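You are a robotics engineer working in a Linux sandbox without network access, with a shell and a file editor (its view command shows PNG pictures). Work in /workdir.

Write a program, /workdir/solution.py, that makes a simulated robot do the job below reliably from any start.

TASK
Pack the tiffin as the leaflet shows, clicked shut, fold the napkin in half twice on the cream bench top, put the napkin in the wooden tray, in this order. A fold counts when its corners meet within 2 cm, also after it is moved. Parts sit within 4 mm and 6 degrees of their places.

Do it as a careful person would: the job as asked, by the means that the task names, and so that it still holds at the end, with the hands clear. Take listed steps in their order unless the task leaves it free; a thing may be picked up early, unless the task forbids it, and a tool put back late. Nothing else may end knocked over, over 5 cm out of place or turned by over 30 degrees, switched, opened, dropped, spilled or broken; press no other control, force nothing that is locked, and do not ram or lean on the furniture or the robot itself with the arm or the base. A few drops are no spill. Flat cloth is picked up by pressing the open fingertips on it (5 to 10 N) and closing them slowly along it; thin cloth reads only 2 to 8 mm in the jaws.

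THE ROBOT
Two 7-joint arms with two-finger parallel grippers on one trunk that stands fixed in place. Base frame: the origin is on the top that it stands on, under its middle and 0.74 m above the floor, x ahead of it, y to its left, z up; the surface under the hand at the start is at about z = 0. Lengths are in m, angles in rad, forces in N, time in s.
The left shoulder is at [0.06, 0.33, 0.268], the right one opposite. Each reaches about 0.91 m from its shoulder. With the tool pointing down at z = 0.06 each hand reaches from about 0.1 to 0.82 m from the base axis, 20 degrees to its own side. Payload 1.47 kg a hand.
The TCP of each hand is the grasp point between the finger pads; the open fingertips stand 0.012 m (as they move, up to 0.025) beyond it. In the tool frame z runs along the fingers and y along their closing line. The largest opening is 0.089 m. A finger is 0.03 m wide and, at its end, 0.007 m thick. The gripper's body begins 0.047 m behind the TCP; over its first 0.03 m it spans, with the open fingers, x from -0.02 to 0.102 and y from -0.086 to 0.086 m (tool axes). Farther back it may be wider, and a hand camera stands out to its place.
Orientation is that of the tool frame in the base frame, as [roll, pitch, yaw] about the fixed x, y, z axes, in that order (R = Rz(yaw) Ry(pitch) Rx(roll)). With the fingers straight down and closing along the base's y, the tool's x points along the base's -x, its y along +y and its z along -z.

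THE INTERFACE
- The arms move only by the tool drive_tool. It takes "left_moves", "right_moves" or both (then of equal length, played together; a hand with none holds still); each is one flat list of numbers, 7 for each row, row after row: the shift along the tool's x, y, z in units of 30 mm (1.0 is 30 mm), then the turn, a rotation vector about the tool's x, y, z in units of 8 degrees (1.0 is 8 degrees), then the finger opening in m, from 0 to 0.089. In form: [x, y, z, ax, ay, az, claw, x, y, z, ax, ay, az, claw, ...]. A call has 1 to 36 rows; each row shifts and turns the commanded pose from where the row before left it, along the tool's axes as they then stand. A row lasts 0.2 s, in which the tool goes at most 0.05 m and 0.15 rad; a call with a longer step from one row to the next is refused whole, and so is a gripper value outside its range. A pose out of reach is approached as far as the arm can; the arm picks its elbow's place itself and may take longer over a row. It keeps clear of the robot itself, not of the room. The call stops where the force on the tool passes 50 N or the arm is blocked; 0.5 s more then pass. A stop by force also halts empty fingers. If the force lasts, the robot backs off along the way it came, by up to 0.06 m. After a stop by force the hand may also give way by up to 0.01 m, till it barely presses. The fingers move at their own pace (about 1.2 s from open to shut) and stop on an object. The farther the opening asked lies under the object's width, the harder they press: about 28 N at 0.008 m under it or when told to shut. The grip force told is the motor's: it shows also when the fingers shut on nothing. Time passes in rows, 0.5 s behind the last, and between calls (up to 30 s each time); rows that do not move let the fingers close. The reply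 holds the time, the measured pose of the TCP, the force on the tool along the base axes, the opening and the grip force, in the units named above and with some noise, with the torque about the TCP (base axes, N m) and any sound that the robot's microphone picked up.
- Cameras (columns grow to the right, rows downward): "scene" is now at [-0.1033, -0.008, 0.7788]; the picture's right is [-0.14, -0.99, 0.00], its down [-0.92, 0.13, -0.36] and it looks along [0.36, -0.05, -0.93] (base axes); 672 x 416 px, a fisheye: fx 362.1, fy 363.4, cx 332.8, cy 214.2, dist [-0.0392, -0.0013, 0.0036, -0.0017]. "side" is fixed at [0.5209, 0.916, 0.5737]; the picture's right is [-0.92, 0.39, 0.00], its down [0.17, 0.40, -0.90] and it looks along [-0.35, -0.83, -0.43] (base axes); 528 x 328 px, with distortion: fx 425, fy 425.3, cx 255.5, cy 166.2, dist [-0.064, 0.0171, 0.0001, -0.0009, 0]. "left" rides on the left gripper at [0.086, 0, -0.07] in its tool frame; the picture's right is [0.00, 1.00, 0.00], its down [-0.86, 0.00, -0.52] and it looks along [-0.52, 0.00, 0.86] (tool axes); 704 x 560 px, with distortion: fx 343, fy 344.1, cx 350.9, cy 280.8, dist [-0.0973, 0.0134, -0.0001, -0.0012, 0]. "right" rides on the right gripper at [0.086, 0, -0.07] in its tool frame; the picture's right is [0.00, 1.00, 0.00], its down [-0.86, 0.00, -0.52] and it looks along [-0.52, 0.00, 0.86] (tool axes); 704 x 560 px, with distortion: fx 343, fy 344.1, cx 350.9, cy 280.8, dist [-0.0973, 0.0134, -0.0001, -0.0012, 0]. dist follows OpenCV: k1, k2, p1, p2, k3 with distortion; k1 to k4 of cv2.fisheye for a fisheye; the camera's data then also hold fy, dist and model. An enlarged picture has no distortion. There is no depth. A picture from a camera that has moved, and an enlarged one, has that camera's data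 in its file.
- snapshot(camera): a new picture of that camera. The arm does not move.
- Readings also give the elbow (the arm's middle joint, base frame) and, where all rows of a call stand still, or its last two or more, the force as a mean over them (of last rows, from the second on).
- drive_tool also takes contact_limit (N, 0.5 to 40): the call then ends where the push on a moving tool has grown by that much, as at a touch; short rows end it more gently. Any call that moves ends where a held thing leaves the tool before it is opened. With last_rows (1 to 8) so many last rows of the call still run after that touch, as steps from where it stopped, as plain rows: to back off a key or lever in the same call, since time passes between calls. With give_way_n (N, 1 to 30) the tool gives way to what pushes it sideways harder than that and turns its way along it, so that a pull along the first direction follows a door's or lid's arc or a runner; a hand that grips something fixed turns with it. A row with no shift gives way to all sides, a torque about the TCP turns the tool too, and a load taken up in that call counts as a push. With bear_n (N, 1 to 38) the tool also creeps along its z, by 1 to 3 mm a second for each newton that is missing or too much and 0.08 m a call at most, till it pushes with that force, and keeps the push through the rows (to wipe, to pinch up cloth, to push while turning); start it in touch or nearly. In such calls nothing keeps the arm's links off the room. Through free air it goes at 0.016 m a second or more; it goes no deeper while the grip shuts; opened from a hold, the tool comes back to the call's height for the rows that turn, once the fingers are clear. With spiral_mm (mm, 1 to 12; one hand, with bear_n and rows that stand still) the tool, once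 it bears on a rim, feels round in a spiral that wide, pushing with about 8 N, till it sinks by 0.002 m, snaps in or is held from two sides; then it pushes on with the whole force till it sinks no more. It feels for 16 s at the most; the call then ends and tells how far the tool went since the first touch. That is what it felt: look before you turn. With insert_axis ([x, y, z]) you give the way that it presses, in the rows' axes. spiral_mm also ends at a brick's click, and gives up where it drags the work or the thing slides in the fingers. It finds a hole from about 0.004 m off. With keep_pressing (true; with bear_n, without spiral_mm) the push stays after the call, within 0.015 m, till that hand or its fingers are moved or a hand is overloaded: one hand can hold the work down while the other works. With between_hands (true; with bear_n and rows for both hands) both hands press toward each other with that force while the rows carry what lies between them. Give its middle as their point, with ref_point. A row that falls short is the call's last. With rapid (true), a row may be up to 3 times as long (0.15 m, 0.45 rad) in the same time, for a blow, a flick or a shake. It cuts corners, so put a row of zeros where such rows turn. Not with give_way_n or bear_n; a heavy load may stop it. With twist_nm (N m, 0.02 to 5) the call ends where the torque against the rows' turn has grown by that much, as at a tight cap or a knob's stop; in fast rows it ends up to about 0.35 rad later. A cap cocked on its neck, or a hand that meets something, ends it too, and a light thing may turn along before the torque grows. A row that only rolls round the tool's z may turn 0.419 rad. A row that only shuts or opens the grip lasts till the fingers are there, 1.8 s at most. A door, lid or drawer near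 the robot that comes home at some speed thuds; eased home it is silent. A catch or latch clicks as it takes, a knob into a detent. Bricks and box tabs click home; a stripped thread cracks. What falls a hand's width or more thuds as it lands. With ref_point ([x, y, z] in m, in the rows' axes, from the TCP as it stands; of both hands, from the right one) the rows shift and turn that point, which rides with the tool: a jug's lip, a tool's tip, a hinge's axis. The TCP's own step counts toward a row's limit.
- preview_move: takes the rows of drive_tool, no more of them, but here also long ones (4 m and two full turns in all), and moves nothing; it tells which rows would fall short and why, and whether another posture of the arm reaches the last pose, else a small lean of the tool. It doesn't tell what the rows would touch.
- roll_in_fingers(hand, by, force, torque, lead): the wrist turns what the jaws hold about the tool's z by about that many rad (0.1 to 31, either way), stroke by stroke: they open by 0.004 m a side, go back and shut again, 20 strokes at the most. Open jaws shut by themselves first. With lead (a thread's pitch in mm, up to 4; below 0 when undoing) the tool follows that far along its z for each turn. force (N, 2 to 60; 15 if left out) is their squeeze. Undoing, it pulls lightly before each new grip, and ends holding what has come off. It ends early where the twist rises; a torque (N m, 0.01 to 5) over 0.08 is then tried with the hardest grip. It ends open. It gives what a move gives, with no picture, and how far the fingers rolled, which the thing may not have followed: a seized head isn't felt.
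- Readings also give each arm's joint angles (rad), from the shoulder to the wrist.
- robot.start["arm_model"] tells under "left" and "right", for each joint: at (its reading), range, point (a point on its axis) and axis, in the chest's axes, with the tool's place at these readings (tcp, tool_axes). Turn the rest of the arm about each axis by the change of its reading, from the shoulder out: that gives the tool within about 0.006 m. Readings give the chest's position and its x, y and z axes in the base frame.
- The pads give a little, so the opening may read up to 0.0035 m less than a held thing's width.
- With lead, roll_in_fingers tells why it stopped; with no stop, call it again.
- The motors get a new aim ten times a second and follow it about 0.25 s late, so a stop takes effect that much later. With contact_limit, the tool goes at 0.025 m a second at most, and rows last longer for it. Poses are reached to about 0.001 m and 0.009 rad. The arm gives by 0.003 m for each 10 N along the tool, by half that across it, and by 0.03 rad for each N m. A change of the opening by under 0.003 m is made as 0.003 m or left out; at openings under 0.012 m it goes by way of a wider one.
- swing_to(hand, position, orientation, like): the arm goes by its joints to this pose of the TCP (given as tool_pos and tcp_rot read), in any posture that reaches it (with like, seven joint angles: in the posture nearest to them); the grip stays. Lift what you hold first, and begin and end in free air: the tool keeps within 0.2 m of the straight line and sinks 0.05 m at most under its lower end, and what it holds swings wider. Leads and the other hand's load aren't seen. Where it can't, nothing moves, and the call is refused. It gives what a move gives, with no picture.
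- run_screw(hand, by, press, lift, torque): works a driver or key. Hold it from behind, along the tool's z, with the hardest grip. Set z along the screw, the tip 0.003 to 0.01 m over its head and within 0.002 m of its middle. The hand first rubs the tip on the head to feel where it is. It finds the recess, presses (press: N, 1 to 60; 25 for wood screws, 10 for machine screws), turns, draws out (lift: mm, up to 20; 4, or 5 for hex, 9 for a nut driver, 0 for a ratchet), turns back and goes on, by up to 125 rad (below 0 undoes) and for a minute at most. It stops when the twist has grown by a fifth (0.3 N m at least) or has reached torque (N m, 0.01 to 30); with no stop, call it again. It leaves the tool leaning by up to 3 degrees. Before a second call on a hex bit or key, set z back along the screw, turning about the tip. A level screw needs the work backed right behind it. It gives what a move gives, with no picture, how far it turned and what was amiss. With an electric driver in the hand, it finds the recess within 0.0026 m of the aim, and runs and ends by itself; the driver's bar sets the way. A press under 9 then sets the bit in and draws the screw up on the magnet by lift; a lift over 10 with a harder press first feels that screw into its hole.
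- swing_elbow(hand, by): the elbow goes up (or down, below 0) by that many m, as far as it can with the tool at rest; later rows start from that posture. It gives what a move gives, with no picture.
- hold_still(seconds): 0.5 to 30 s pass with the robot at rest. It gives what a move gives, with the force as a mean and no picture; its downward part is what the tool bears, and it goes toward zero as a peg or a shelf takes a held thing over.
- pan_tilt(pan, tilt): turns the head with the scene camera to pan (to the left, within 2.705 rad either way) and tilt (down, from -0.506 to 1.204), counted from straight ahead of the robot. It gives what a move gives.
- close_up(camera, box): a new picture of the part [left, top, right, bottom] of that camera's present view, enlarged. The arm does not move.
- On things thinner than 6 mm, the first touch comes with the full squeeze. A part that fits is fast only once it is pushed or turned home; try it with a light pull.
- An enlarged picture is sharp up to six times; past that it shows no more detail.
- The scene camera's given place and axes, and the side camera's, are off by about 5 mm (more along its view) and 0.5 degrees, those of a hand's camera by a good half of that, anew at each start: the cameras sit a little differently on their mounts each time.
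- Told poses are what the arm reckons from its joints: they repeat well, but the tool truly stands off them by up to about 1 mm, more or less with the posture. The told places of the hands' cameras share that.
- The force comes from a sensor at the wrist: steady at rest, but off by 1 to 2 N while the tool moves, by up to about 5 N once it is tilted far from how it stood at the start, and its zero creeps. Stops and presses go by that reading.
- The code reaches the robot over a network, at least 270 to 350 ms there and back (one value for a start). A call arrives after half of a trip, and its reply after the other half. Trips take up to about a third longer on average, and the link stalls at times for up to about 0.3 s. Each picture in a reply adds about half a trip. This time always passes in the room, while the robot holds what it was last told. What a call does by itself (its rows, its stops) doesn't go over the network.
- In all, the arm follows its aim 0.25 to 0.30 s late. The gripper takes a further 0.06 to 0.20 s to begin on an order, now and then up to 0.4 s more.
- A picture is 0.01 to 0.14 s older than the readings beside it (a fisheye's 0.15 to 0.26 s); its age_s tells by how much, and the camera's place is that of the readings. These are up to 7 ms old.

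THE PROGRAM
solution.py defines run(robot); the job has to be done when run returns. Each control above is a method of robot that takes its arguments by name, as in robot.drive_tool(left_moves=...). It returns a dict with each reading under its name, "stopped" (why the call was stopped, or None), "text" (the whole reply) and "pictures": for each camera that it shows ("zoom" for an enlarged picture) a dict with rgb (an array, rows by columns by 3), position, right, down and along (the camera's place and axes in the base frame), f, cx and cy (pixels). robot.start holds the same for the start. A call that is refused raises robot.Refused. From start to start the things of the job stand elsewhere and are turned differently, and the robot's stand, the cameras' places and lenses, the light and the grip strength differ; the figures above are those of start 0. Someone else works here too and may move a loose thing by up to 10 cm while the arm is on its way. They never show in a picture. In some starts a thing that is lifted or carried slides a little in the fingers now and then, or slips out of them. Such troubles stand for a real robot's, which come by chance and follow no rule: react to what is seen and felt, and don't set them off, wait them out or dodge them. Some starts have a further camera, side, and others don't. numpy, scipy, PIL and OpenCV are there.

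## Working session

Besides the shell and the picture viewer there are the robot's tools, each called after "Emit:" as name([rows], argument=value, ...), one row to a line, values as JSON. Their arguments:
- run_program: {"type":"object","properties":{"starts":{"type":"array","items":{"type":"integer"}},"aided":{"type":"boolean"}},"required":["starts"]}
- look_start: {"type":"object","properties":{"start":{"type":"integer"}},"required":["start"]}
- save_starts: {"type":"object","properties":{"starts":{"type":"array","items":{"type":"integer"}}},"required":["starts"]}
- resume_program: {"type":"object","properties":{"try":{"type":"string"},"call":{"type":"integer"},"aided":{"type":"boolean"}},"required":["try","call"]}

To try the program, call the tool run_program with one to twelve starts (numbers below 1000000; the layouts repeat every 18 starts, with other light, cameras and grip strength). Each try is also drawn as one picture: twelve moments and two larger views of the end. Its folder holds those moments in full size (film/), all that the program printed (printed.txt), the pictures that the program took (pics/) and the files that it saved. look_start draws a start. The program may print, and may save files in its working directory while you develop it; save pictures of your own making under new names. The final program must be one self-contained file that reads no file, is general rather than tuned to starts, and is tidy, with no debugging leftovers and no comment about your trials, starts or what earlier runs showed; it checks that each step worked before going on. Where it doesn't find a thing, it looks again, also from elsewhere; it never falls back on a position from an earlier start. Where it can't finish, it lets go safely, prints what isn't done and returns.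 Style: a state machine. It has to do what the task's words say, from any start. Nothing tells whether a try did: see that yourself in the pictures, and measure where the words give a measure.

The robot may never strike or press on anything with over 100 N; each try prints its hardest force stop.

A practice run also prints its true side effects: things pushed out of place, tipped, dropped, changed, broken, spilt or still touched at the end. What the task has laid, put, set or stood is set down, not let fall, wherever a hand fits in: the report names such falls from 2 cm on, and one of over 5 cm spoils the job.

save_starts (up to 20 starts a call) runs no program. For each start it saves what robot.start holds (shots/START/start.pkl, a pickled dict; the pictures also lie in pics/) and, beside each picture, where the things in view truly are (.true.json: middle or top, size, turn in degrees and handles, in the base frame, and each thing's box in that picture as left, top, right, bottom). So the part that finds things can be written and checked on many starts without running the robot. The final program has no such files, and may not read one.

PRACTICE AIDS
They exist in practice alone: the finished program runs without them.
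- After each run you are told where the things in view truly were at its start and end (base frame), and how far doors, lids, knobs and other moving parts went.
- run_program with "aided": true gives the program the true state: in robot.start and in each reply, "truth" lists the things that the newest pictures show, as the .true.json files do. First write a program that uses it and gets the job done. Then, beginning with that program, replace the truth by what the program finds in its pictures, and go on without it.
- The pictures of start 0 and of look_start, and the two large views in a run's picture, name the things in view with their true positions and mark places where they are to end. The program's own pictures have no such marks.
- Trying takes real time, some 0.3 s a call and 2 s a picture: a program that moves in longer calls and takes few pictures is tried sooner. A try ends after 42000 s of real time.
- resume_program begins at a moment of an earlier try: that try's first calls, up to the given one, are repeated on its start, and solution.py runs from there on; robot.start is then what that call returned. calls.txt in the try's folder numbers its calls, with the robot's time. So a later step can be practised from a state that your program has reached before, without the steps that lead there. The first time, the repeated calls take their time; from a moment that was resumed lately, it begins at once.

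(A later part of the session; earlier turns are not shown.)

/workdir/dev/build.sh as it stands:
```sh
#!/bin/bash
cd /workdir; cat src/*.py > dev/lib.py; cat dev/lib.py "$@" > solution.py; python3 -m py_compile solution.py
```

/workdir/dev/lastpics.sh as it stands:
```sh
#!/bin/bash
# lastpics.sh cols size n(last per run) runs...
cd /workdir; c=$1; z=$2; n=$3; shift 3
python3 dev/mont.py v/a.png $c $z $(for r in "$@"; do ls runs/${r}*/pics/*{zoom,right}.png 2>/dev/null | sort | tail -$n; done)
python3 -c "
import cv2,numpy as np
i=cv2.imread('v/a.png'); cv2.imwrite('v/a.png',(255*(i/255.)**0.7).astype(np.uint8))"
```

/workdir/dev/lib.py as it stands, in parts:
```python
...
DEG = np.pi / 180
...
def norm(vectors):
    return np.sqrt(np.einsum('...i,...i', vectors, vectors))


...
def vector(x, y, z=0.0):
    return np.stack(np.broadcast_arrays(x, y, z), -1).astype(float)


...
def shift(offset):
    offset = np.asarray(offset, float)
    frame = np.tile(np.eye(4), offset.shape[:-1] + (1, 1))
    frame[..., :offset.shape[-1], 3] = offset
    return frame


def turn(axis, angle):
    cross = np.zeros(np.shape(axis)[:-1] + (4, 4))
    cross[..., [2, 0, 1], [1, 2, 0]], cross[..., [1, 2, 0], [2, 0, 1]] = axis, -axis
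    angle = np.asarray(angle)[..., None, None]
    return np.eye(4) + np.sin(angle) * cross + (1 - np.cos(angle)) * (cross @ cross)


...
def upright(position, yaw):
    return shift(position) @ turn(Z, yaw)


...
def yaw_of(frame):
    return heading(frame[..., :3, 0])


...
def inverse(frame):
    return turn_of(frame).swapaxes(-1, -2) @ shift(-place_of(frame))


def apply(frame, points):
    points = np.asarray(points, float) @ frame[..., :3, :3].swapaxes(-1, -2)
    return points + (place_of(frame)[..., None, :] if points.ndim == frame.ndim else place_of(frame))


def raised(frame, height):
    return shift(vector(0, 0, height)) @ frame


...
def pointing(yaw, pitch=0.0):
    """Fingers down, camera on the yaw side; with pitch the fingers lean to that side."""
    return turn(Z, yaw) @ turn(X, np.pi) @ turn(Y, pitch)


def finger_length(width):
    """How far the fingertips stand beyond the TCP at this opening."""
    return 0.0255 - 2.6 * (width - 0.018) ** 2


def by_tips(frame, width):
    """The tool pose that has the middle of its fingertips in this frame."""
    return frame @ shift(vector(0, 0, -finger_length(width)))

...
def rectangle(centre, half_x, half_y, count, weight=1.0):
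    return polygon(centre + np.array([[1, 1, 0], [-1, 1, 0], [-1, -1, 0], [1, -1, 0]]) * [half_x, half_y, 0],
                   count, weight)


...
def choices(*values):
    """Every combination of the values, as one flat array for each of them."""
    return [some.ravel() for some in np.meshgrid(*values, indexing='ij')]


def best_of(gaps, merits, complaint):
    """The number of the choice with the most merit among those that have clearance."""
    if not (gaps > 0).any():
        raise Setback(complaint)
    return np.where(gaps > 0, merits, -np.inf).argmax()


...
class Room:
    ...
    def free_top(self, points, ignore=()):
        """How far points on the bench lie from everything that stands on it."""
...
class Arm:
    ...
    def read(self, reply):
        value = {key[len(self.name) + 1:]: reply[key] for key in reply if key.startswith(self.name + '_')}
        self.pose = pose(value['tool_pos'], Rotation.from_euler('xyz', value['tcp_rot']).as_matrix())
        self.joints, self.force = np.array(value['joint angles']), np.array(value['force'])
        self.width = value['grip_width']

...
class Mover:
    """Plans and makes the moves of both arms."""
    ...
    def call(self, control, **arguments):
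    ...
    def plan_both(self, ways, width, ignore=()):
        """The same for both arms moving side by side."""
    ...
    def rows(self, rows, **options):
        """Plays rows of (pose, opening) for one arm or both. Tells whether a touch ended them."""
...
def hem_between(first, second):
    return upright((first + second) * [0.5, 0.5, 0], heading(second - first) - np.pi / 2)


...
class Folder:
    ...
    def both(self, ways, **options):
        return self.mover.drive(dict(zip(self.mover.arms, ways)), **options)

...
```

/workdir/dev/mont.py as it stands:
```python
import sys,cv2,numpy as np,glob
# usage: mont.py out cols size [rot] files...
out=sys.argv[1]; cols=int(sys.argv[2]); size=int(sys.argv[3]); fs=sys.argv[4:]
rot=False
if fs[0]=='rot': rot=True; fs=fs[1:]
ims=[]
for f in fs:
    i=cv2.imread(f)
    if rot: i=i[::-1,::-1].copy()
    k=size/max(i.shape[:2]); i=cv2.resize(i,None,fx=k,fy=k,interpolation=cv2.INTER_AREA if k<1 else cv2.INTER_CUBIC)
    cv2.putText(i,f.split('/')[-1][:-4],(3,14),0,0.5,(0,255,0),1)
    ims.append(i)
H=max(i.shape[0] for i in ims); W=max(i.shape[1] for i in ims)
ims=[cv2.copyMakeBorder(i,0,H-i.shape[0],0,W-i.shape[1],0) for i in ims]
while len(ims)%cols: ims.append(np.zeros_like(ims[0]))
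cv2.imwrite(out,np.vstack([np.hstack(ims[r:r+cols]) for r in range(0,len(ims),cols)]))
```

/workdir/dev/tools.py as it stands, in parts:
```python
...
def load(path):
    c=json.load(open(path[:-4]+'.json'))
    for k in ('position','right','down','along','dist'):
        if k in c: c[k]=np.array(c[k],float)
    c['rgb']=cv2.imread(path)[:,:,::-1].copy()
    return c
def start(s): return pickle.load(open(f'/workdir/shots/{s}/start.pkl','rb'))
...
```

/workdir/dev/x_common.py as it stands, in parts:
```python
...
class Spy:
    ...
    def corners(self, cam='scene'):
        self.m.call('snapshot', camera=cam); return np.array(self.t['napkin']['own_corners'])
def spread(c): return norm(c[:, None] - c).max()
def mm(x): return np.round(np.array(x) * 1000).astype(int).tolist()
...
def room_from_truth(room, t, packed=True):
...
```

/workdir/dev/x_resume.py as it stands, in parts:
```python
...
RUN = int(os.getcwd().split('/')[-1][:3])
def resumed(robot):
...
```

Emit:
resume_program(try="runs/047_start19", call=39, aided=true)

```text
start 19: the program ran to its end; ended at 193 s after 21 calls; force stops 0; side effects: none; picture: runs/073_start19/film.png
truly, at the start (base frame, m): tiffin carrier middle [0.271, 0.029, 0.077], turned -91.0 degrees; yellow tin middle [0.462, 0.327, 0.029], turned -92.0 degrees; green tin middle [0.457, 0.207, 0.029], turned -92.0 degrees; red tin middle [0.345, 0.332, 0.029], turned -92.0 degrees; pickle pot middle [0.256, 0.372, 0.022], turned -92.0 degrees; steel cover middle [0.336, 0.185, 0.022], turned 90.0 degrees; tiffin spoon middle [0.205, 0.372, 0.066], turned -92.0 degrees; salt pot middle [0.254, 0.308, 0.027], turned -92.0 degrees; pickle lid middle [0.251, 0.246, 0.016], turned 88.0 degrees; carrying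 handle middle [0.156, 0.197, 0.014], turned 128.0 degrees; salt lid middle [0.249, 0.178, 0.016], turned 88.0 degrees; napkin middle [0.356, -0.179, 0.014], its own corners [[0.338, -0.231, 0.001], [0.256, -0.178, 0.03], [0.315, -0.033, 0.001], [0.506, -0.215, 0.003]], 41% lying open; cream bench top top [0.332, -0.075, 0.0], turned 90.0 degrees; napkin tray top [0.317, -0.454, 0.005], turned -84.0 degrees; leaflet middle [0.603, -0.175, 0.133], turned -87.0 degrees; yellow chopping board middle [0.344, 0.272, 0.023], turned -92.0 degrees
truly, at the end (base frame, m): tiffin carrier middle [0.271, 0.029, 0.077], turned -91.0 degrees; yellow tin middle [0.462, 0.327, 0.029], turned -92.0 degrees; green tin middle [0.457, 0.207, 0.029], turned -92.0 degrees; red tin middle [0.345, 0.332, 0.029], turned -92.0 degrees; pickle pot middle [0.256, 0.372, 0.022], turned -92.0 degrees; steel cover middle [0.336, 0.185, 0.022], turned 90.0 degrees; tiffin spoon middle [0.205, 0.372, 0.066], turned -92.0 degrees; salt pot middle [0.254, 0.308, 0.027], turned -92.0 degrees; pickle lid middle [0.251, 0.246, 0.016], turned 88.0 degrees; carrying handle middle [0.156, 0.197, 0.014], turned 128.0 degrees; salt lid middle [0.249, 0.178, 0.016], turned 88.0 degrees; napkin middle [0.354, -0.19, 0.004], its own corners [[0.436, -0.133, 0.005], [0.435, -0.127, 0.003], [0.452, -0.139, 0.001], [0.435, -0.143, 0.004]], 26% lying open; cream bench top top [0.332, -0.075, 0.0], turned 90.0 degrees; napkin tray top [0.317, -0.454, 0.005], turned -84.0 degrees; leaflet middle [0.603, -0.175, 0.133], turned -87.0 degrees; wooden tray middle [0.317, -0.454, 0.011], turned -84.0 degrees
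[0.006, 0.0027] pinched [[-118,-71,3],[123,-79,1],[130,-77,1],[-115,-70,2]] 247; done [[-65,-70,5],[-63,-76,3],[-81,-67,1],[-65,-60,4]] 21;
```

```bash
cd /workdir && dev/lastpics.sh 2 480 1 071 073; ls runs/071_start19/film | head -20; tail -12 runs/071_start19/calls.txt | cut -c1-150
```

```text
00_139s.png
01_139s.png
02_140s.png
03_140s.png
04_149s.png
05_157s.png
06_173s.png
07_174s.png
08_185s.png
09_185s.png
10_190s.png
11_198s.png
49 172.7 s drive_tool
50 174.2 s drive_tool
51 174.5 s snapshot
52 177.6 s drive_tool
53 185.0 s drive_tool
54 188.4 s drive_tool
55 189.8 s drive_tool
56 190.2 s snapshot
57 192.8 s swing_to
58 195.3 s swing_to
59 197.2 s swing_to
60 197.6 s close_up
```

View /workdir/v/a.png

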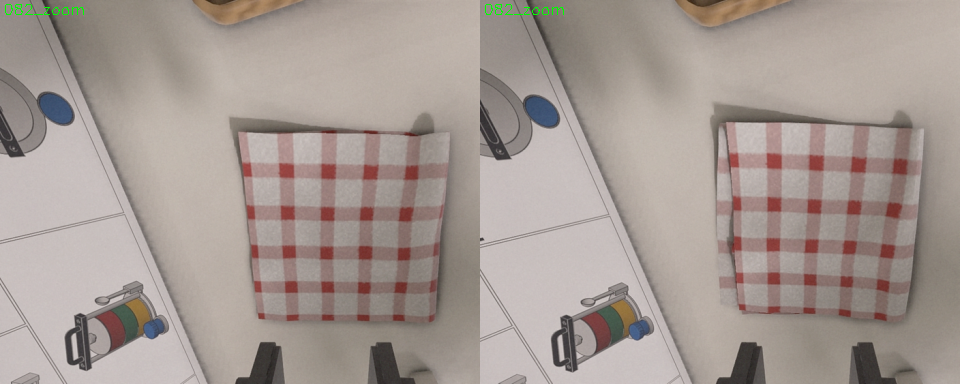

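```bash
cd /workdir && cat > dev/e_lay.py <<'E'
def show(tag, s, frame):
    c = apply(inverse(frame), s.corners()); print(tag, str(mm(c)).replace(' ', ''), end='; ')
def run(robot):
    try:
        m, s, e, f = resumed(robot)
        tips = [apply(a.pose, finger_length(0) * Z) for a in m.arms]
        line = hem_between(*tips); d = line[:3, 0]; P = [a.aim for a in m.arms]; h = np.mean(tips, 0)[2]
        sgn = SIGN
        def to(x, z, **k): f.both([[shift(sgn * d * x + (z - h) * Z) @ p] for p in P], **k)
        for x, z in [(-0.165, 0.17), (-0.165, 0.145), (-0.115, 0.132), (-0.065, 0.112), (-0.03, 0.08), (-0.005, 0.04), (0.008, 0.008)]:
            to(x, z, step=0.015)
            if z < 0.16: show(mm(z), s, line); m.call('snapshot', camera='left')
    except Exception: print(traceback.format_exc()[-400:])
SIGN = 1
E
python3 - <<'E'
import re
s=open('/workdir/dev/e_lay.py').read()
s=s.replace("sgn = SIGN","sgn = -np.sign(d[0] + 0.3 * d[1]); print(d, sgn)")
open('/workdir/dev/e_lay.py','w').write(s)
E
dev/build.sh dev/x_common.py dev/x_resume.py dev/e_lay.py; cat dev/lastpics.sh
```

```text
#!/bin/bash
# lastpics.sh cols size n(last per run) runs...
cd /workdir; c=$1; z=$2; n=$3; shift 3
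python3 dev/mont.py v/a.png $c $z $(for r in "$@"; do ls runs/${r}*/pics/*{zoom,right}.png 2>/dev/null | sort | tail -$n; done)
python3 -c "
import cv2,numpy as np
i=cv2.imread('v/a.png'); cv2.imwrite('v/a.png',(255*(i/255.)**0.7).astype(np.uint8))"
```

Emit:
resume_program(try="runs/071_start19", call=52, aided=true)

```text
start 19: the program ran to its end; ended at 197 s after 19 calls; force stops 0; side effects: napkin is still touched; picture: runs/074_start19/film.png
truly, at the start (base frame, m): tiffin carrier middle [0.271, 0.029, 0.077], turned -91.0 degrees; yellow tin middle [0.462, 0.327, 0.029], turned -92.0 degrees; green tin middle [0.457, 0.207, 0.029], turned -92.0 degrees; red tin middle [0.345, 0.332, 0.029], turned -92.0 degrees; pickle pot middle [0.256, 0.372, 0.022], turned -92.0 degrees; steel cover middle [0.336, 0.185, 0.022], turned 90.0 degrees; tiffin spoon middle [0.205, 0.372, 0.066], turned -92.0 degrees; salt pot middle [0.254, 0.308, 0.027], turned -92.0 degrees; pickle lid middle [0.251, 0.246, 0.016], turned 88.0 degrees; carrying handle middle [0.156, 0.197, 0.014], turned 128.0 degrees; salt lid middle [0.249, 0.178, 0.016], turned 88.0 degrees; napkin middle [0.356, -0.179, 0.014], its own corners [[0.338, -0.231, 0.001], [0.256, -0.178, 0.03], [0.315, -0.033, 0.001], [0.506, -0.215, 0.003]], 41% lying open; cream bench top top [0.332, -0.075, 0.0], turned 90.0 degrees; napkin tray top [0.317, -0.454, 0.005], turned -84.0 degrees; leaflet middle [0.603, -0.175, 0.133], turned -87.0 degrees; yellow chopping board middle [0.344, 0.272, 0.023], turned -92.0 degrees
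truly, at the end (base frame, m): tiffin carrier middle [0.271, 0.029, 0.077], turned -91.0 degrees; yellow tin middle [0.462, 0.327, 0.029], turned -92.0 degrees; green tin middle [0.457, 0.207, 0.029], turned -92.0 degrees; red tin middle [0.345, 0.332, 0.029], turned -92.0 degrees; pickle pot middle [0.256, 0.372, 0.022], turned -92.0 degrees; steel cover middle [0.336, 0.185, 0.022], turned 90.0 degrees; tiffin spoon middle [0.205, 0.372, 0.066], turned -92.0 degrees; salt pot middle [0.254, 0.308, 0.027], turned -92.0 degrees; pickle lid middle [0.251, 0.246, 0.016], turned 88.0 degrees; carrying handle middle [0.156, 0.197, 0.014], turned 128.0 degrees; salt lid middle [0.249, 0.178, 0.016], turned 88.0 degrees; napkin middle [0.354, -0.183, 0.005], its own corners [[0.436, -0.119, 0.005], [0.418, -0.116, 0.002], [0.436, -0.126, 0.001], [0.426, -0.117, 0.004]], 22% lying open; cream bench top top [0.332, -0.075, 0.0], turned 90.0 degrees; napkin tray top [0.317, -0.454, 0.005], turned -84.0 degrees; wooden tray middle [0.317, -0.454, 0.011], turned -84.0 degrees; leaflet middle [0.603, -0.175, 0.133], turned -87.0 degrees
[-0.985  0.17   0.   ] 1.0
145 [[-183,-73,20],[-158,-74,19],[-158,-64,4],[-163,-66,19]]; 132 [[-134,-73,7],[-107,-74,5],[-138,-66,1],[-129,-69,10]]; 112 [[-105,-77,2],[-93,-76,3],[-111,-68,1],[-99,-74,3]]; 80 [[-106,-78,5],[-92,-76,2],[-111,-68,1],[-100,-75,3]]; 40 [[-107,-77,5],[-93,-76,2],[-112,-69,1],[-101,-75,4]]; 8 [[-106,-84,5],[-87,-84,2],[-107,-77,1],[-95,-84,4]];
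```

```bash
cd /workdir && python3 dev/mont.py v/a.png 3 440 $(ls runs/074_start19/pics/*left.png | tail -6)
```

```text
(no output)
```

View /workdir/v/a.png

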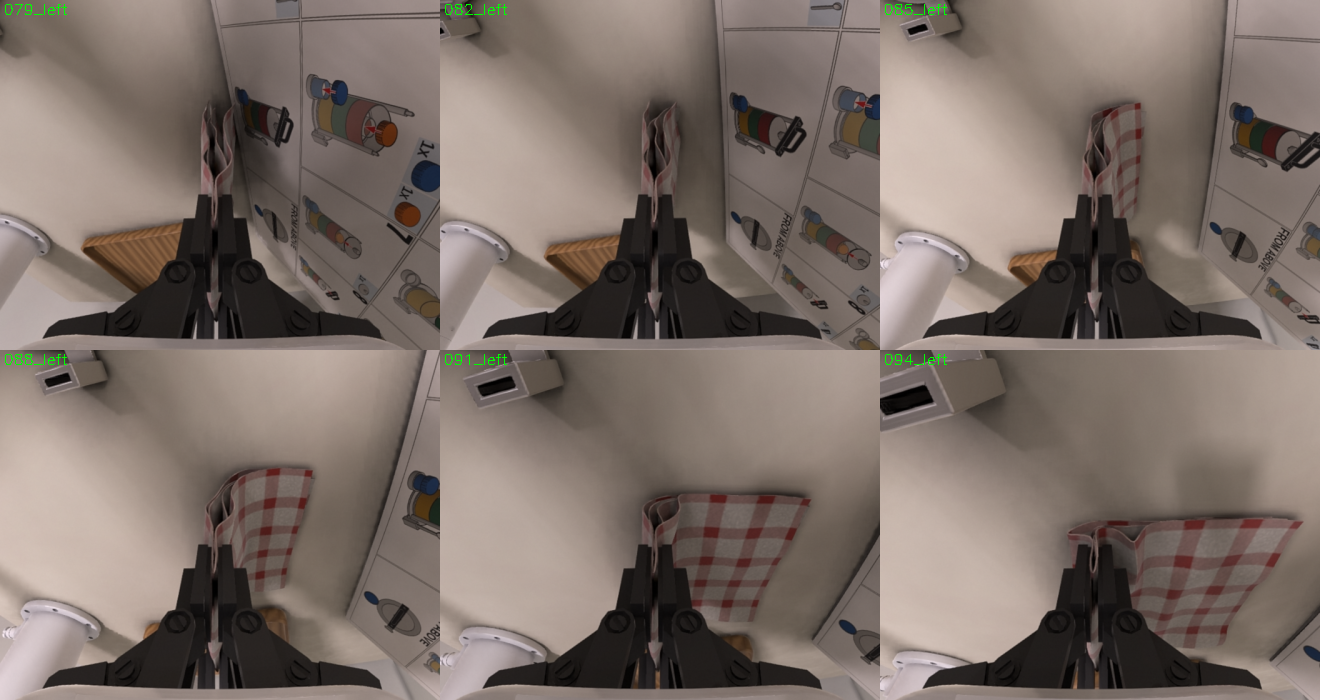

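```bash
cd /workdir
cat > dev/t18.py <<'E'
import sys, pickle, glob, json, time
exec(open('/workdir/dev/lib.py').read()); exec(open('/workdir/dev/x_common.py').read())
class R: pass
def mover(S):
    r = R(); r.start = pickle.load(open(f'/workdir/shots/{S}/start.pkl', 'rb')); t = {}
    for f in glob.glob(f'/workdir/shots/{S}/pics/*.true.json'):
        for k in json.load(open(f))['things']: t[k['name']] = k
    m = Mover(r); room_from_truth(m.room, t); del m.room.tubes['carrier']
    m.room.tubes['tiffin'] = [(*apply(m.room.board, (0.08, 0.05, 0))[:2], -1, 0.1, 0.195)]
    return m, t
if __name__ == '__main__':
  for S in (0, 1, 2, 17):
    m, t = mover(S)
    for R_ in (0.8, 1.0):
        x, y, yaw, a = choices(np.arange(0.16, 0.46, 0.03), m.room.tray[1, 3] + np.arange(0.15, 0.7, 0.03), np.arange(-180, 180, 15) * DEG, (0.15, 0.25))
        sites = upright(vector(x, y), yaw)   # middle of the quarter; x = lay direction
        ok = m.room.free_top(apply(sites, rectangle(-0.02 * X, 0.11, 0.09, 4)[:, :3])).min(1) > 0.005
        sites, a, yaw = sites[ok], a[ok], yaw[ok]
        ends = np.where(abs(yaw) < np.pi / 2 + 0.01, 1, -1)
        pts = [(-0.09, 0.17, 0), (0.0, 0.1, R_ * 0.6), (0.055, 0.025, R_)]
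        ways = [[by_tips(sites @ shift(vector(px, e * ends * 0.055, pz)) @ turn(Y, r) @ turn(X, -e * ends * a) @ pointing(e * ends * np.pi / 2), 0.02) for px, pz, r in pts] for e in (1, -1)]
        t0 = time.time(); g, _ = m.plan_both(ways, 0.02)
        print(S, R_, len(g), 'ok', (g > 0.003).sum(), {int(round(v / DEG)): int((g[yaw == v] > 0.003).sum()) for v in np.unique(yaw) if (g[yaw == v] > 0.003).any()}, round(time.time() - t0))
E
python3 dev/t18.py
```

```text
0 0.8 2524 ok 38 {-135: 1, -30: 2, -15: 11, 0: 14, 60: 4, 75: 6} 3
0 1.0 2524 ok 0 {} 3
1 0.8 2830 ok 116 {-135: 3, -120: 1, -105: 6, -75: 1, -30: 5, -15: 20, 0: 34, 15: 9, 45: 1, 60: 10, 75: 15, 90: 3, 105: 7, 120: 1} 3
1 1.0 2830 ok 0 {} 3
2 0.8 2946 ok 42 {-120: 5, -105: 18, -90: 3, -15: 4, 0: 6, 15: 4, 30: 1, 105: 1} 3
2 1.0 2946 ok 0 {} 3
17 0.8 1960 ok 16 {-120: 2, -105: 10, -90: 2, 0: 2} 2
17 1.0 1960 ok 0 {} 2
```

```bash
cd /workdir && cat > dev/e_lay.py <<'E'
def show(tag, s, frame):
    c = apply(inverse(frame), s.corners()); print(tag, str(mm(c)).replace(' ', ''), mm(spread(c)), end='; ')
def run(robot):
    try:
        m, s, e, f = resumed(robot); del m.room.tubes['tiffin']
        R_, H = VARIANTS[RUN]
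        tips = [apply(a.pose, finger_length(0) * Z) for a in m.arms]; half = norm(tips[0] - tips[1]) / 2
        x, y, yaw = choices(np.arange(0.16, 0.46, 0.015), m.room.tray[1, 3] + np.arange(0.15, 0.7, 0.015), np.arange(-60, 60, 10) * DEG)
        sites = upright(vector(x, y), yaw)
        room = m.room.free_top(apply(sites, rectangle(-0.02 * X, 0.1, 0.08, 4)[:, :3])).min(1); sites, room = sites[room > 0], room[room > 0]
        pts = [(-0.115, 0.2, 0), (-0.115, 0.145, 0), (-0.065, 0.132, 0.2 * R_), (-0.015, 0.11, 0.5 * R_), (0.025, 0.07, 0.85 * R_), (0.055, H, R_)]
        at = lambda px, pz, r, w=0.0: [by_tips(sites @ shift(vector(px, e * half, pz)) @ turn(Y, r) @ turn(X, -e * a) @ pointing(e * np.pi / 2), w) for e, a in ((1, 0.15), (-1, 0.25))]
        ways = [[arm.aim] + [at(*p)[i] for p in pts] + [raised(at(*pts[-1])[i], 0.08)] for i, arm in enumerate(m.arms)]
        g, _ = m.plan_both(ways, 0.016); best = best_of(g, np.minimum(g, 0.01) + np.minimum(room, 0.01), 'no room'); site = sites[best]
        print((g > 0).sum(), mm(g[best]), mm(site[:2, 3]), round(yaw_of(site) / DEG))
        for p in pts:
            f.both([[w[best]] for w in at(*p)], step=0.015)
            if p[1] < 0.1: show(mm(p[1]), s, site); m.call('snapshot', camera='left')
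        m.rows({arm: [(arm.aim, w) for w in (0.012, 0.016, 0.016, 0.016)] for arm in m.arms})
        f.both([[arm.aim @ shift(-0.035 * Z)] for arm in m.arms], step=0.008); m.call('snapshot', camera='left')
        f.both([[raised(arm.aim, 0.06)] for arm in m.arms]); show('done', s, site); m.call('snapshot', camera='left')
    except Exception: print(traceback.format_exc()[-400:])
VARIANTS = {75: (0.8, 0.025)}
E
dev/build.sh dev/x_common.py dev/x_resume.py dev/e_lay.py
```

```text
(no output)
```

Emit:
resume_program(try="runs/071_start19", call=52, aided=true)

```text
start 19: the program ran to its end; ended at 201 s after 16 calls; force stops 0; side effects: none; picture: runs/075_start19/film.png
truly, at the start (base frame, m): tiffin carrier middle [0.271, 0.029, 0.077], turned -91.0 degrees; yellow tin middle [0.462, 0.327, 0.029], turned -92.0 degrees; green tin middle [0.457, 0.207, 0.029], turned -92.0 degrees; red tin middle [0.345, 0.332, 0.029], turned -92.0 degrees; pickle pot middle [0.256, 0.372, 0.022], turned -92.0 degrees; steel cover middle [0.336, 0.185, 0.022], turned 90.0 degrees; tiffin spoon middle [0.205, 0.372, 0.066], turned -92.0 degrees; salt pot middle [0.254, 0.308, 0.027], turned -92.0 degrees; pickle lid middle [0.251, 0.246, 0.016], turned 88.0 degrees; carrying handle middle [0.156, 0.197, 0.014], turned 128.0 degrees; salt lid middle [0.249, 0.178, 0.016], turned 88.0 degrees; napkin middle [0.356, -0.179, 0.014], its own corners [[0.338, -0.231, 0.001], [0.256, -0.178, 0.03], [0.315, -0.033, 0.001], [0.506, -0.215, 0.003]], 41% lying open; cream bench top top [0.332, -0.075, 0.0], turned 90.0 degrees; napkin tray top [0.317, -0.454, 0.005], turned -84.0 degrees; leaflet middle [0.603, -0.175, 0.133], turned -87.0 degrees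; yellow chopping board middle [0.344, 0.272, 0.023], turned -92.0 degrees
truly, at the end (base frame, m): tiffin carrier middle [0.271, 0.029, 0.077], turned -91.0 degrees; yellow tin middle [0.462, 0.327, 0.029], turned -92.0 degrees; green tin middle [0.457, 0.207, 0.029], turned -92.0 degrees; red tin middle [0.345, 0.332, 0.029], turned -92.0 degrees; pickle pot middle [0.256, 0.372, 0.022], turned -92.0 degrees; steel cover middle [0.336, 0.185, 0.022], turned 90.0 degrees; tiffin spoon middle [0.205, 0.372, 0.066], turned -92.0 degrees; salt pot middle [0.254, 0.308, 0.027], turned -92.0 degrees; pickle lid middle [0.251, 0.246, 0.016], turned 88.0 degrees; carrying handle middle [0.156, 0.197, 0.014], turned 128.0 degrees; salt lid middle [0.249, 0.178, 0.016], turned 88.0 degrees; napkin middle [0.327, -0.133, 0.004], its own corners [[0.262, -0.068, 0.001], [0.234, -0.076, 0.001], [0.223, -0.087, 0.001], [0.253, -0.076, 0.001]], 28% lying open; cream bench top top [0.332, -0.075, 0.0], turned 90.0 degrees; napkin tray top [0.317, -0.454, 0.005], turned -84.0 degrees; leaflet middle [0.607, -0.175, 0.133], turned -87.0 degrees; wooden tray middle [0.317, -0.454, 0.011], turned -84.0 degrees
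27 13 [310, -139] 10
70 [[-36,78,1],[-66,76,1],[-78,66,1],[-46,73,1]] 43; 25 [[-36,78,1],[-66,76,1],[-77,66,1],[-46,73,1]] 42; done [[-35,78,1],[-64,75,1],[-77,66,1],[-45,72,1]] 43;
```

```bash
cd /workdir && python3 dev/mont.py v/a.png 2 440 $(ls runs/075_start19/pics/*left.png | tail -4)
```

```text
(no output)
```

View /workdir/v/a.png

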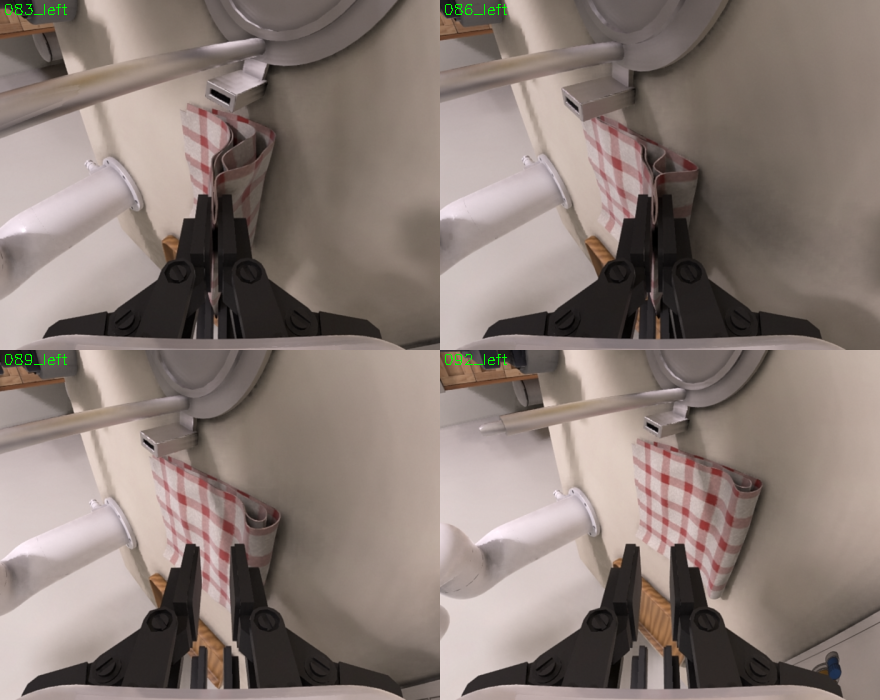

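```bash
cd /workdir && python3 - <<'E'
s=open('/workdir/dev/e_lay.py').read()
s=s.replace("pts = [(-0.115, 0.2, 0), (-0.115, 0.145, 0), (-0.065, 0.132, 0.2 * R_), (-0.015, 0.11, 0.5 * R_), (0.025, 0.07, 0.85 * R_), (0.055, H, R_)]",
 "pts = [(-0.165, 0.2, 0), (-0.165, 0.145, 0), (-0.125, 0.128, 0.2 * R_), (-0.075, 0.1, 0.5 * R_), (-0.025, 0.06, 0.85 * R_), (0.01, H + 0.01, R_), (0.055, H, R_)]")
s=s.replace("rectangle(-0.02 * X, 0.1, 0.08, 4)","rectangle(-0.045 * X, 0.125, 0.08, 5)")
s=s.replace("np.arange(-60, 60, 10)","np.arange(-90, 90, 10)")
s=s.replace("if p[1] < 0.1: show(mm(p[1]), s, site); m.call('snapshot', camera='left')","if p[1] < 0.11: show(mm(p[1]), s, site)")
s=s.replace("        m.rows({arm: [(arm.aim, w)","        m.call('snapshot', camera='left'); m.rows({arm: [(arm.aim, w)").replace("step=0.008); m.call('snapshot', camera='left')","step=0.008)")
s=s.replace("VARIANTS = {75: (0.8, 0.025)}","VARIANTS = {76: (0.75, 0.025), 77: (0.3, 0.03)}")
open('/workdir/dev/e_lay.py','w').write(s)
E
dev/build.sh dev/x_common.py dev/x_resume.py dev/e_lay.py
```

```text
(no output)
```

Emit:
resume_program(try="runs/071_start19", call=52, aided=true)

```text
start 19: the program ran to its end; ended at 205 s after 17 calls; force stops 0; side effects: none; picture: runs/076_start19/film.png
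truly, at the start (base frame, m): tiffin carrier middle [0.271, 0.029, 0.077], turned -91.0 degrees; yellow tin middle [0.462, 0.327, 0.029], turned -92.0 degrees; green tin middle [0.457, 0.207, 0.029], turned -92.0 degrees; red tin middle [0.345, 0.332, 0.029], turned -92.0 degrees; pickle pot middle [0.256, 0.372, 0.022], turned -92.0 degrees; steel cover middle [0.336, 0.185, 0.022], turned 90.0 degrees; tiffin spoon middle [0.205, 0.372, 0.066], turned -92.0 degrees; salt pot middle [0.254, 0.308, 0.027], turned -92.0 degrees; pickle lid middle [0.251, 0.246, 0.016], turned 88.0 degrees; carrying handle middle [0.156, 0.197, 0.014], turned 128.0 degrees; salt lid middle [0.249, 0.178, 0.016], turned 88.0 degrees; napkin middle [0.356, -0.179, 0.014], its own corners [[0.338, -0.231, 0.001], [0.256, -0.178, 0.03], [0.315, -0.033, 0.001], [0.506, -0.215, 0.003]], 41% lying open; cream bench top top [0.332, -0.075, 0.0], turned 90.0 degrees; napkin tray top [0.317, -0.454, 0.005], turned -84.0 degrees; leaflet middle [0.603, -0.175, 0.133], turned -87.0 degrees; yellow chopping board middle [0.344, 0.272, 0.023], turned -92.0 degrees
truly, at the end (base frame, m): tiffin carrier middle [0.271, 0.029, 0.077], turned -91.0 degrees; yellow tin middle [0.462, 0.327, 0.029], turned -92.0 degrees; green tin middle [0.457, 0.207, 0.029], turned -92.0 degrees; red tin middle [0.345, 0.332, 0.029], turned -92.0 degrees; pickle pot middle [0.256, 0.372, 0.022], turned -92.0 degrees; steel cover middle [0.336, 0.185, 0.022], turned 90.0 degrees; tiffin spoon middle [0.205, 0.372, 0.066], turned -92.0 degrees; salt pot middle [0.254, 0.308, 0.027], turned -92.0 degrees; pickle lid middle [0.251, 0.246, 0.016], turned 88.0 degrees; carrying handle middle [0.156, 0.197, 0.014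], turned 128.0 degrees; salt lid middle [0.249, 0.178, 0.016], turned 88.0 degrees; napkin middle [0.333, -0.124, 0.003], its own corners [[0.294, -0.04, 0.012], [0.289, -0.04, 0.024], [0.272, -0.038, 0.013], [0.293, -0.04, 0.014]], 26% lying open; cream bench top top [0.332, -0.075, 0.0], turned 90.0 degrees; leaflet middle [0.613, -0.174, 0.133], turned -89.0 degrees; wooden tray middle [0.317, -0.454, 0.011], turned -84.0 degrees; yellow chopping board middle [0.344, 0.272, 0.023], turned -92.0 degrees
3 9 [325, -124] -20
100 [[-108,77,1],[-138,75,1],[-149,65,1],[-117,72,1]] 43; 60 [[-110,77,1],[-133,74,1],[-146,63,1],[-118,72,1]] 39; 35 [[-100,71,9],[-109,72,10],[-123,61,7],[-102,68,10]] 25; 25 [[-58,68,12],[-63,66,24],[-79,63,13],[-60,68,14]] 22; done [[-58,68,12],[-63,67,24],[-79,63,13],[-59,68,14]] 22;
```

Emit:
resume_program(try="runs/071_start19", call=52, aided=true)

```text
start 19: the program ran to its end; ended at 204 s after 17 calls; force stops 0; side effects: none; picture: runs/077_start19/film.png
truly, at the start (base frame, m): tiffin carrier middle [0.271, 0.029, 0.077], turned -91.0 degrees; yellow tin middle [0.462, 0.327, 0.029], turned -92.0 degrees; green tin middle [0.457, 0.207, 0.029], turned -92.0 degrees; red tin middle [0.345, 0.332, 0.029], turned -92.0 degrees; pickle pot middle [0.256, 0.372, 0.022], turned -92.0 degrees; steel cover middle [0.336, 0.185, 0.022], turned 90.0 degrees; tiffin spoon middle [0.205, 0.372, 0.066], turned -92.0 degrees; salt pot middle [0.254, 0.308, 0.027], turned -92.0 degrees; pickle lid middle [0.251, 0.246, 0.016], turned 88.0 degrees; carrying handle middle [0.156, 0.197, 0.014], turned 128.0 degrees; salt lid middle [0.249, 0.178, 0.016], turned 88.0 degrees; napkin middle [0.356, -0.179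, 0.014], its own corners [[0.338, -0.231, 0.001], [0.256, -0.178, 0.03], [0.315, -0.033, 0.001], [0.506, -0.215, 0.003]], 41% lying open; cream bench top top [0.332, -0.075, 0.0], turned 90.0 degrees; napkin tray top [0.317, -0.454, 0.005], turned -84.0 degrees; leaflet middle [0.603, -0.175, 0.133], turned -87.0 degrees; yellow chopping board middle [0.344, 0.272, 0.023], turned -92.0 degrees
truly, at the end (base frame, m): tiffin carrier middle [0.271, 0.029, 0.077], turned -91.0 degrees; yellow tin middle [0.462, 0.327, 0.029], turned -92.0 degrees; green tin middle [0.457, 0.207, 0.029], turned -92.0 degrees; red tin middle [0.345, 0.332, 0.029], turned -92.0 degrees; pickle pot middle [0.256, 0.372, 0.022], turned -92.0 degrees; steel cover middle [0.336, 0.185, 0.022], turned 90.0 degrees; tiffin spoon middle [0.205, 0.372, 0.066], turned -92.0 degrees; salt pot middle [0.254, 0.308, 0.027], turned -92.0 degrees; pickle lid middle [0.251, 0.246, 0.016], turned 88.0 degrees; carrying handle middle [0.156, 0.197, 0.014], turned 128.0 degrees; salt lid middle [0.249, 0.178, 0.016], turned 88.0 degrees; napkin middle [0.381, -0.119, 0.003], its own corners [[0.308, -0.055, 0.001], [0.292, -0.062, 0.001], [0.282, -0.073, 0.001], [0.304, -0.06, 0.001]], 27% lying open; cream bench top top [0.332, -0.075, 0.0], turned 90.0 degrees; leaflet middle [0.603, -0.175, 0.133], turned -87.0 degrees; wooden tray middle [0.317, -0.454, 0.011], turned -84.0 degrees; yellow chopping board middle [0.344, 0.272, 0.023], turned -92.0 degrees
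78 13 [370, -124] 10
100 [[-103,79,1],[-137,76,1],[-148,66,1],[-114,74,1]] 47; 60 [[-103,79,1],[-131,75,1],[-142,66,1],[-110,75,1]] 41; 40 [[-89,79,1],[-108,75,1],[-118,66,1],[-94,74,1]] 32; 30 [[-49,79,1],[-66,75,1],[-78,66,1],[-54,74,1]] 32; done [[-49,79,1],[-66,75,1],[-78,66,1],[-54,74,1]] 32;
```

```bash
cd /workdir && python3 dev/mont.py v/a.png 2 440 $(ls runs/076_start19/pics/*left.png | tail -2) $(ls runs/077_start19/pics/*left.png | tail -2)
```

```text
(no output)
```

View /workdir/v/a.png

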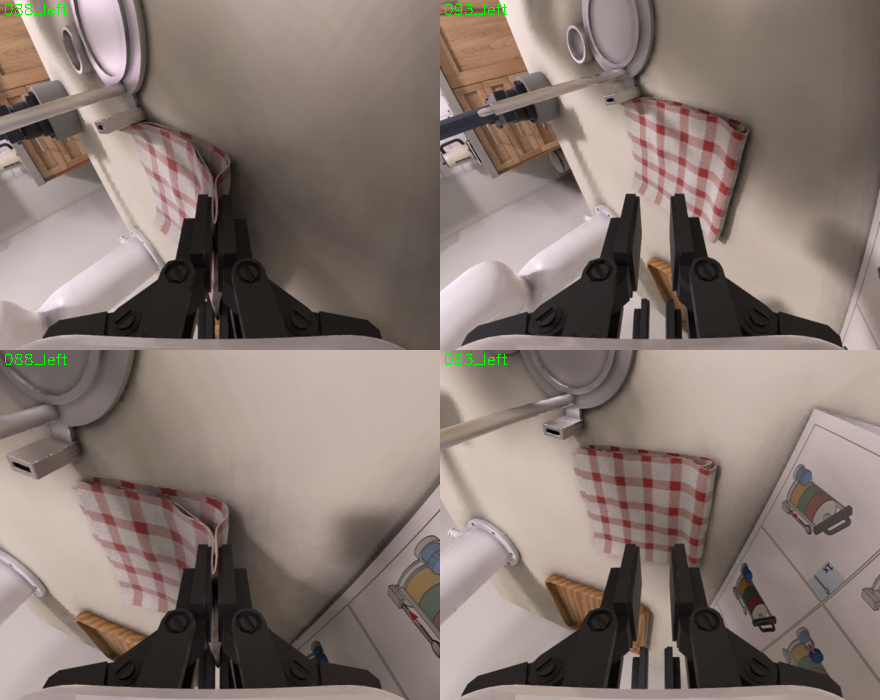

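```bash
cd /workdir && python3 - <<'E'
s=open('/workdir/dev/e_lay.py').read()
s=s.replace("np.arange(-90, 90, 10)","np.arange(130, 240, 10)")
s=s.replace("for e, a in ((1, 0.15), (-1, 0.25))","for e, a in ((-1, 0.15), (1, 0.25))")
s=s.replace("rectangle(-0.045 * X, 0.125, 0.08, 5)","rectangle(-0.05 * X, 0.125, 0.085, 12)")
s=s.replace("if p[1] < 0.11: show","if p[1] < 0.05: show")
s=s.replace("VARIANTS = {76: (0.75, 0.025), 77: (0.3, 0.03)}","VARIANTS = {78: (0.2, 0.03)}")
open('/workdir/dev/e_lay.py','w').write(s)
E
dev/build.sh dev/x_common.py dev/x_resume.py dev/e_lay.py
```

```text
(no output)
```

Emit:
resume_program(try="runs/071_start19", call=52, aided=true)

```text
start 19: the program ran to its end; ended at 178 s after 0 calls; force stops 0; side effects: napkin is still touched; picture: runs/078_start19/film.png
truly, at the start (base frame, m): tiffin carrier middle [0.271, 0.029, 0.077], turned -91.0 degrees; yellow tin middle [0.462, 0.327, 0.029], turned -92.0 degrees; green tin middle [0.457, 0.207, 0.029], turned -92.0 degrees; red tin middle [0.345, 0.332, 0.029], turned -92.0 degrees; pickle pot middle [0.256, 0.372, 0.022], turned -92.0 degrees; steel cover middle [0.336, 0.185, 0.022], turned 90.0 degrees; tiffin spoon middle [0.205, 0.372, 0.066], turned -92.0 degrees; salt pot middle [0.254, 0.308, 0.027], turned -92.0 degrees; pickle lid middle [0.251, 0.246, 0.016], turned 88.0 degrees; carrying handle middle [0.156, 0.197, 0.014], turned 128.0 degrees; salt lid middle [0.249, 0.178, 0.016], turned 88.0 degrees; napkin middle [0.356, -0.179, 0.014], its own corners [[0.338, -0.231, 0.001], [0.256, -0.178, 0.03], [0.315, -0.033, 0.001], [0.506, -0.215, 0.003]], 41% lying open; cream bench top top [0.332, -0.075, 0.0], turned 90.0 degrees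; napkin tray top [0.317, -0.454, 0.005], turned -84.0 degrees; leaflet middle [0.603, -0.175, 0.133], turned -87.0 degrees; yellow chopping board middle [0.344, 0.272, 0.023], turned -92.0 degrees
truly, at the end (base frame, m): tiffin carrier middle [0.271, 0.029, 0.077], turned -91.0 degrees; yellow tin middle [0.462, 0.327, 0.029], turned -92.0 degrees; green tin middle [0.457, 0.207, 0.029], turned -92.0 degrees; red tin middle [0.345, 0.332, 0.029], turned -92.0 degrees; pickle pot middle [0.256, 0.372, 0.022], turned -92.0 degrees; steel cover middle [0.336, 0.185, 0.022], turned 90.0 degrees; tiffin spoon middle [0.205, 0.372, 0.066], turned -92.0 degrees; salt pot middle [0.254, 0.308, 0.027], turned -92.0 degrees; pickle lid middle [0.251, 0.246, 0.016], turned 88.0 degrees; carrying handle middle [0.156, 0.197, 0.014], turned 128.0 degrees; salt lid middle [0.249, 0.178, 0.016], turned 88.0 degrees; napkin middle [0.319, -0.181, 0.144], its own corners [[0.356, -0.118, 0.074], [0.324, -0.11, 0.072], [0.322, -0.121, 0.058], [0.328, -0.119, 0.072]], 6% lying open; cream bench top top [0.332, -0.075, 0.0], turned 90.0 degrees; napkin tray top [0.317, -0.454, 0.005], turned -84.0 degrees; wooden tray middle [0.317, -0.454, 0.011], turned -84.0 degrees; leaflet middle [0.603, -0.175, 0.133], turned -87.0 degrees
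ent call last):
  File "solution.py", line 1327, in run
    g, _ = m.plan_both(ways, 0.016); best = best_of(g, np.minimum(g, 0.01) + np.minimum(room, 0.01), 'no room'); site = sites[best]
                                            ~~~~~~~^^^^^^^^^^^^^^^^^^^^^^^^^^^^^^^^^^^^^^^^^^^^^^^^^^^^^^^^^^^^
  File "solution.py", line 483, in best_of
    raise Setback(complaint)
<run_path>.Setback: no room
```

```bash
cd /workdir && python3 dev/mont.py v/a.png 2 440 $(ls runs/078_start19/pics/*left.png | tail -2)
```

```text
ls: cannot access 'runs/078_start19/pics/*left.png': No such file or directory
Traceback (most recent call last):
  File "/workdir/dev/mont.py", line 5, in <module>
    if fs[0]=='rot': rot=True; fs=fs[1:]
       ~~^^^
IndexError: list index out of range
```

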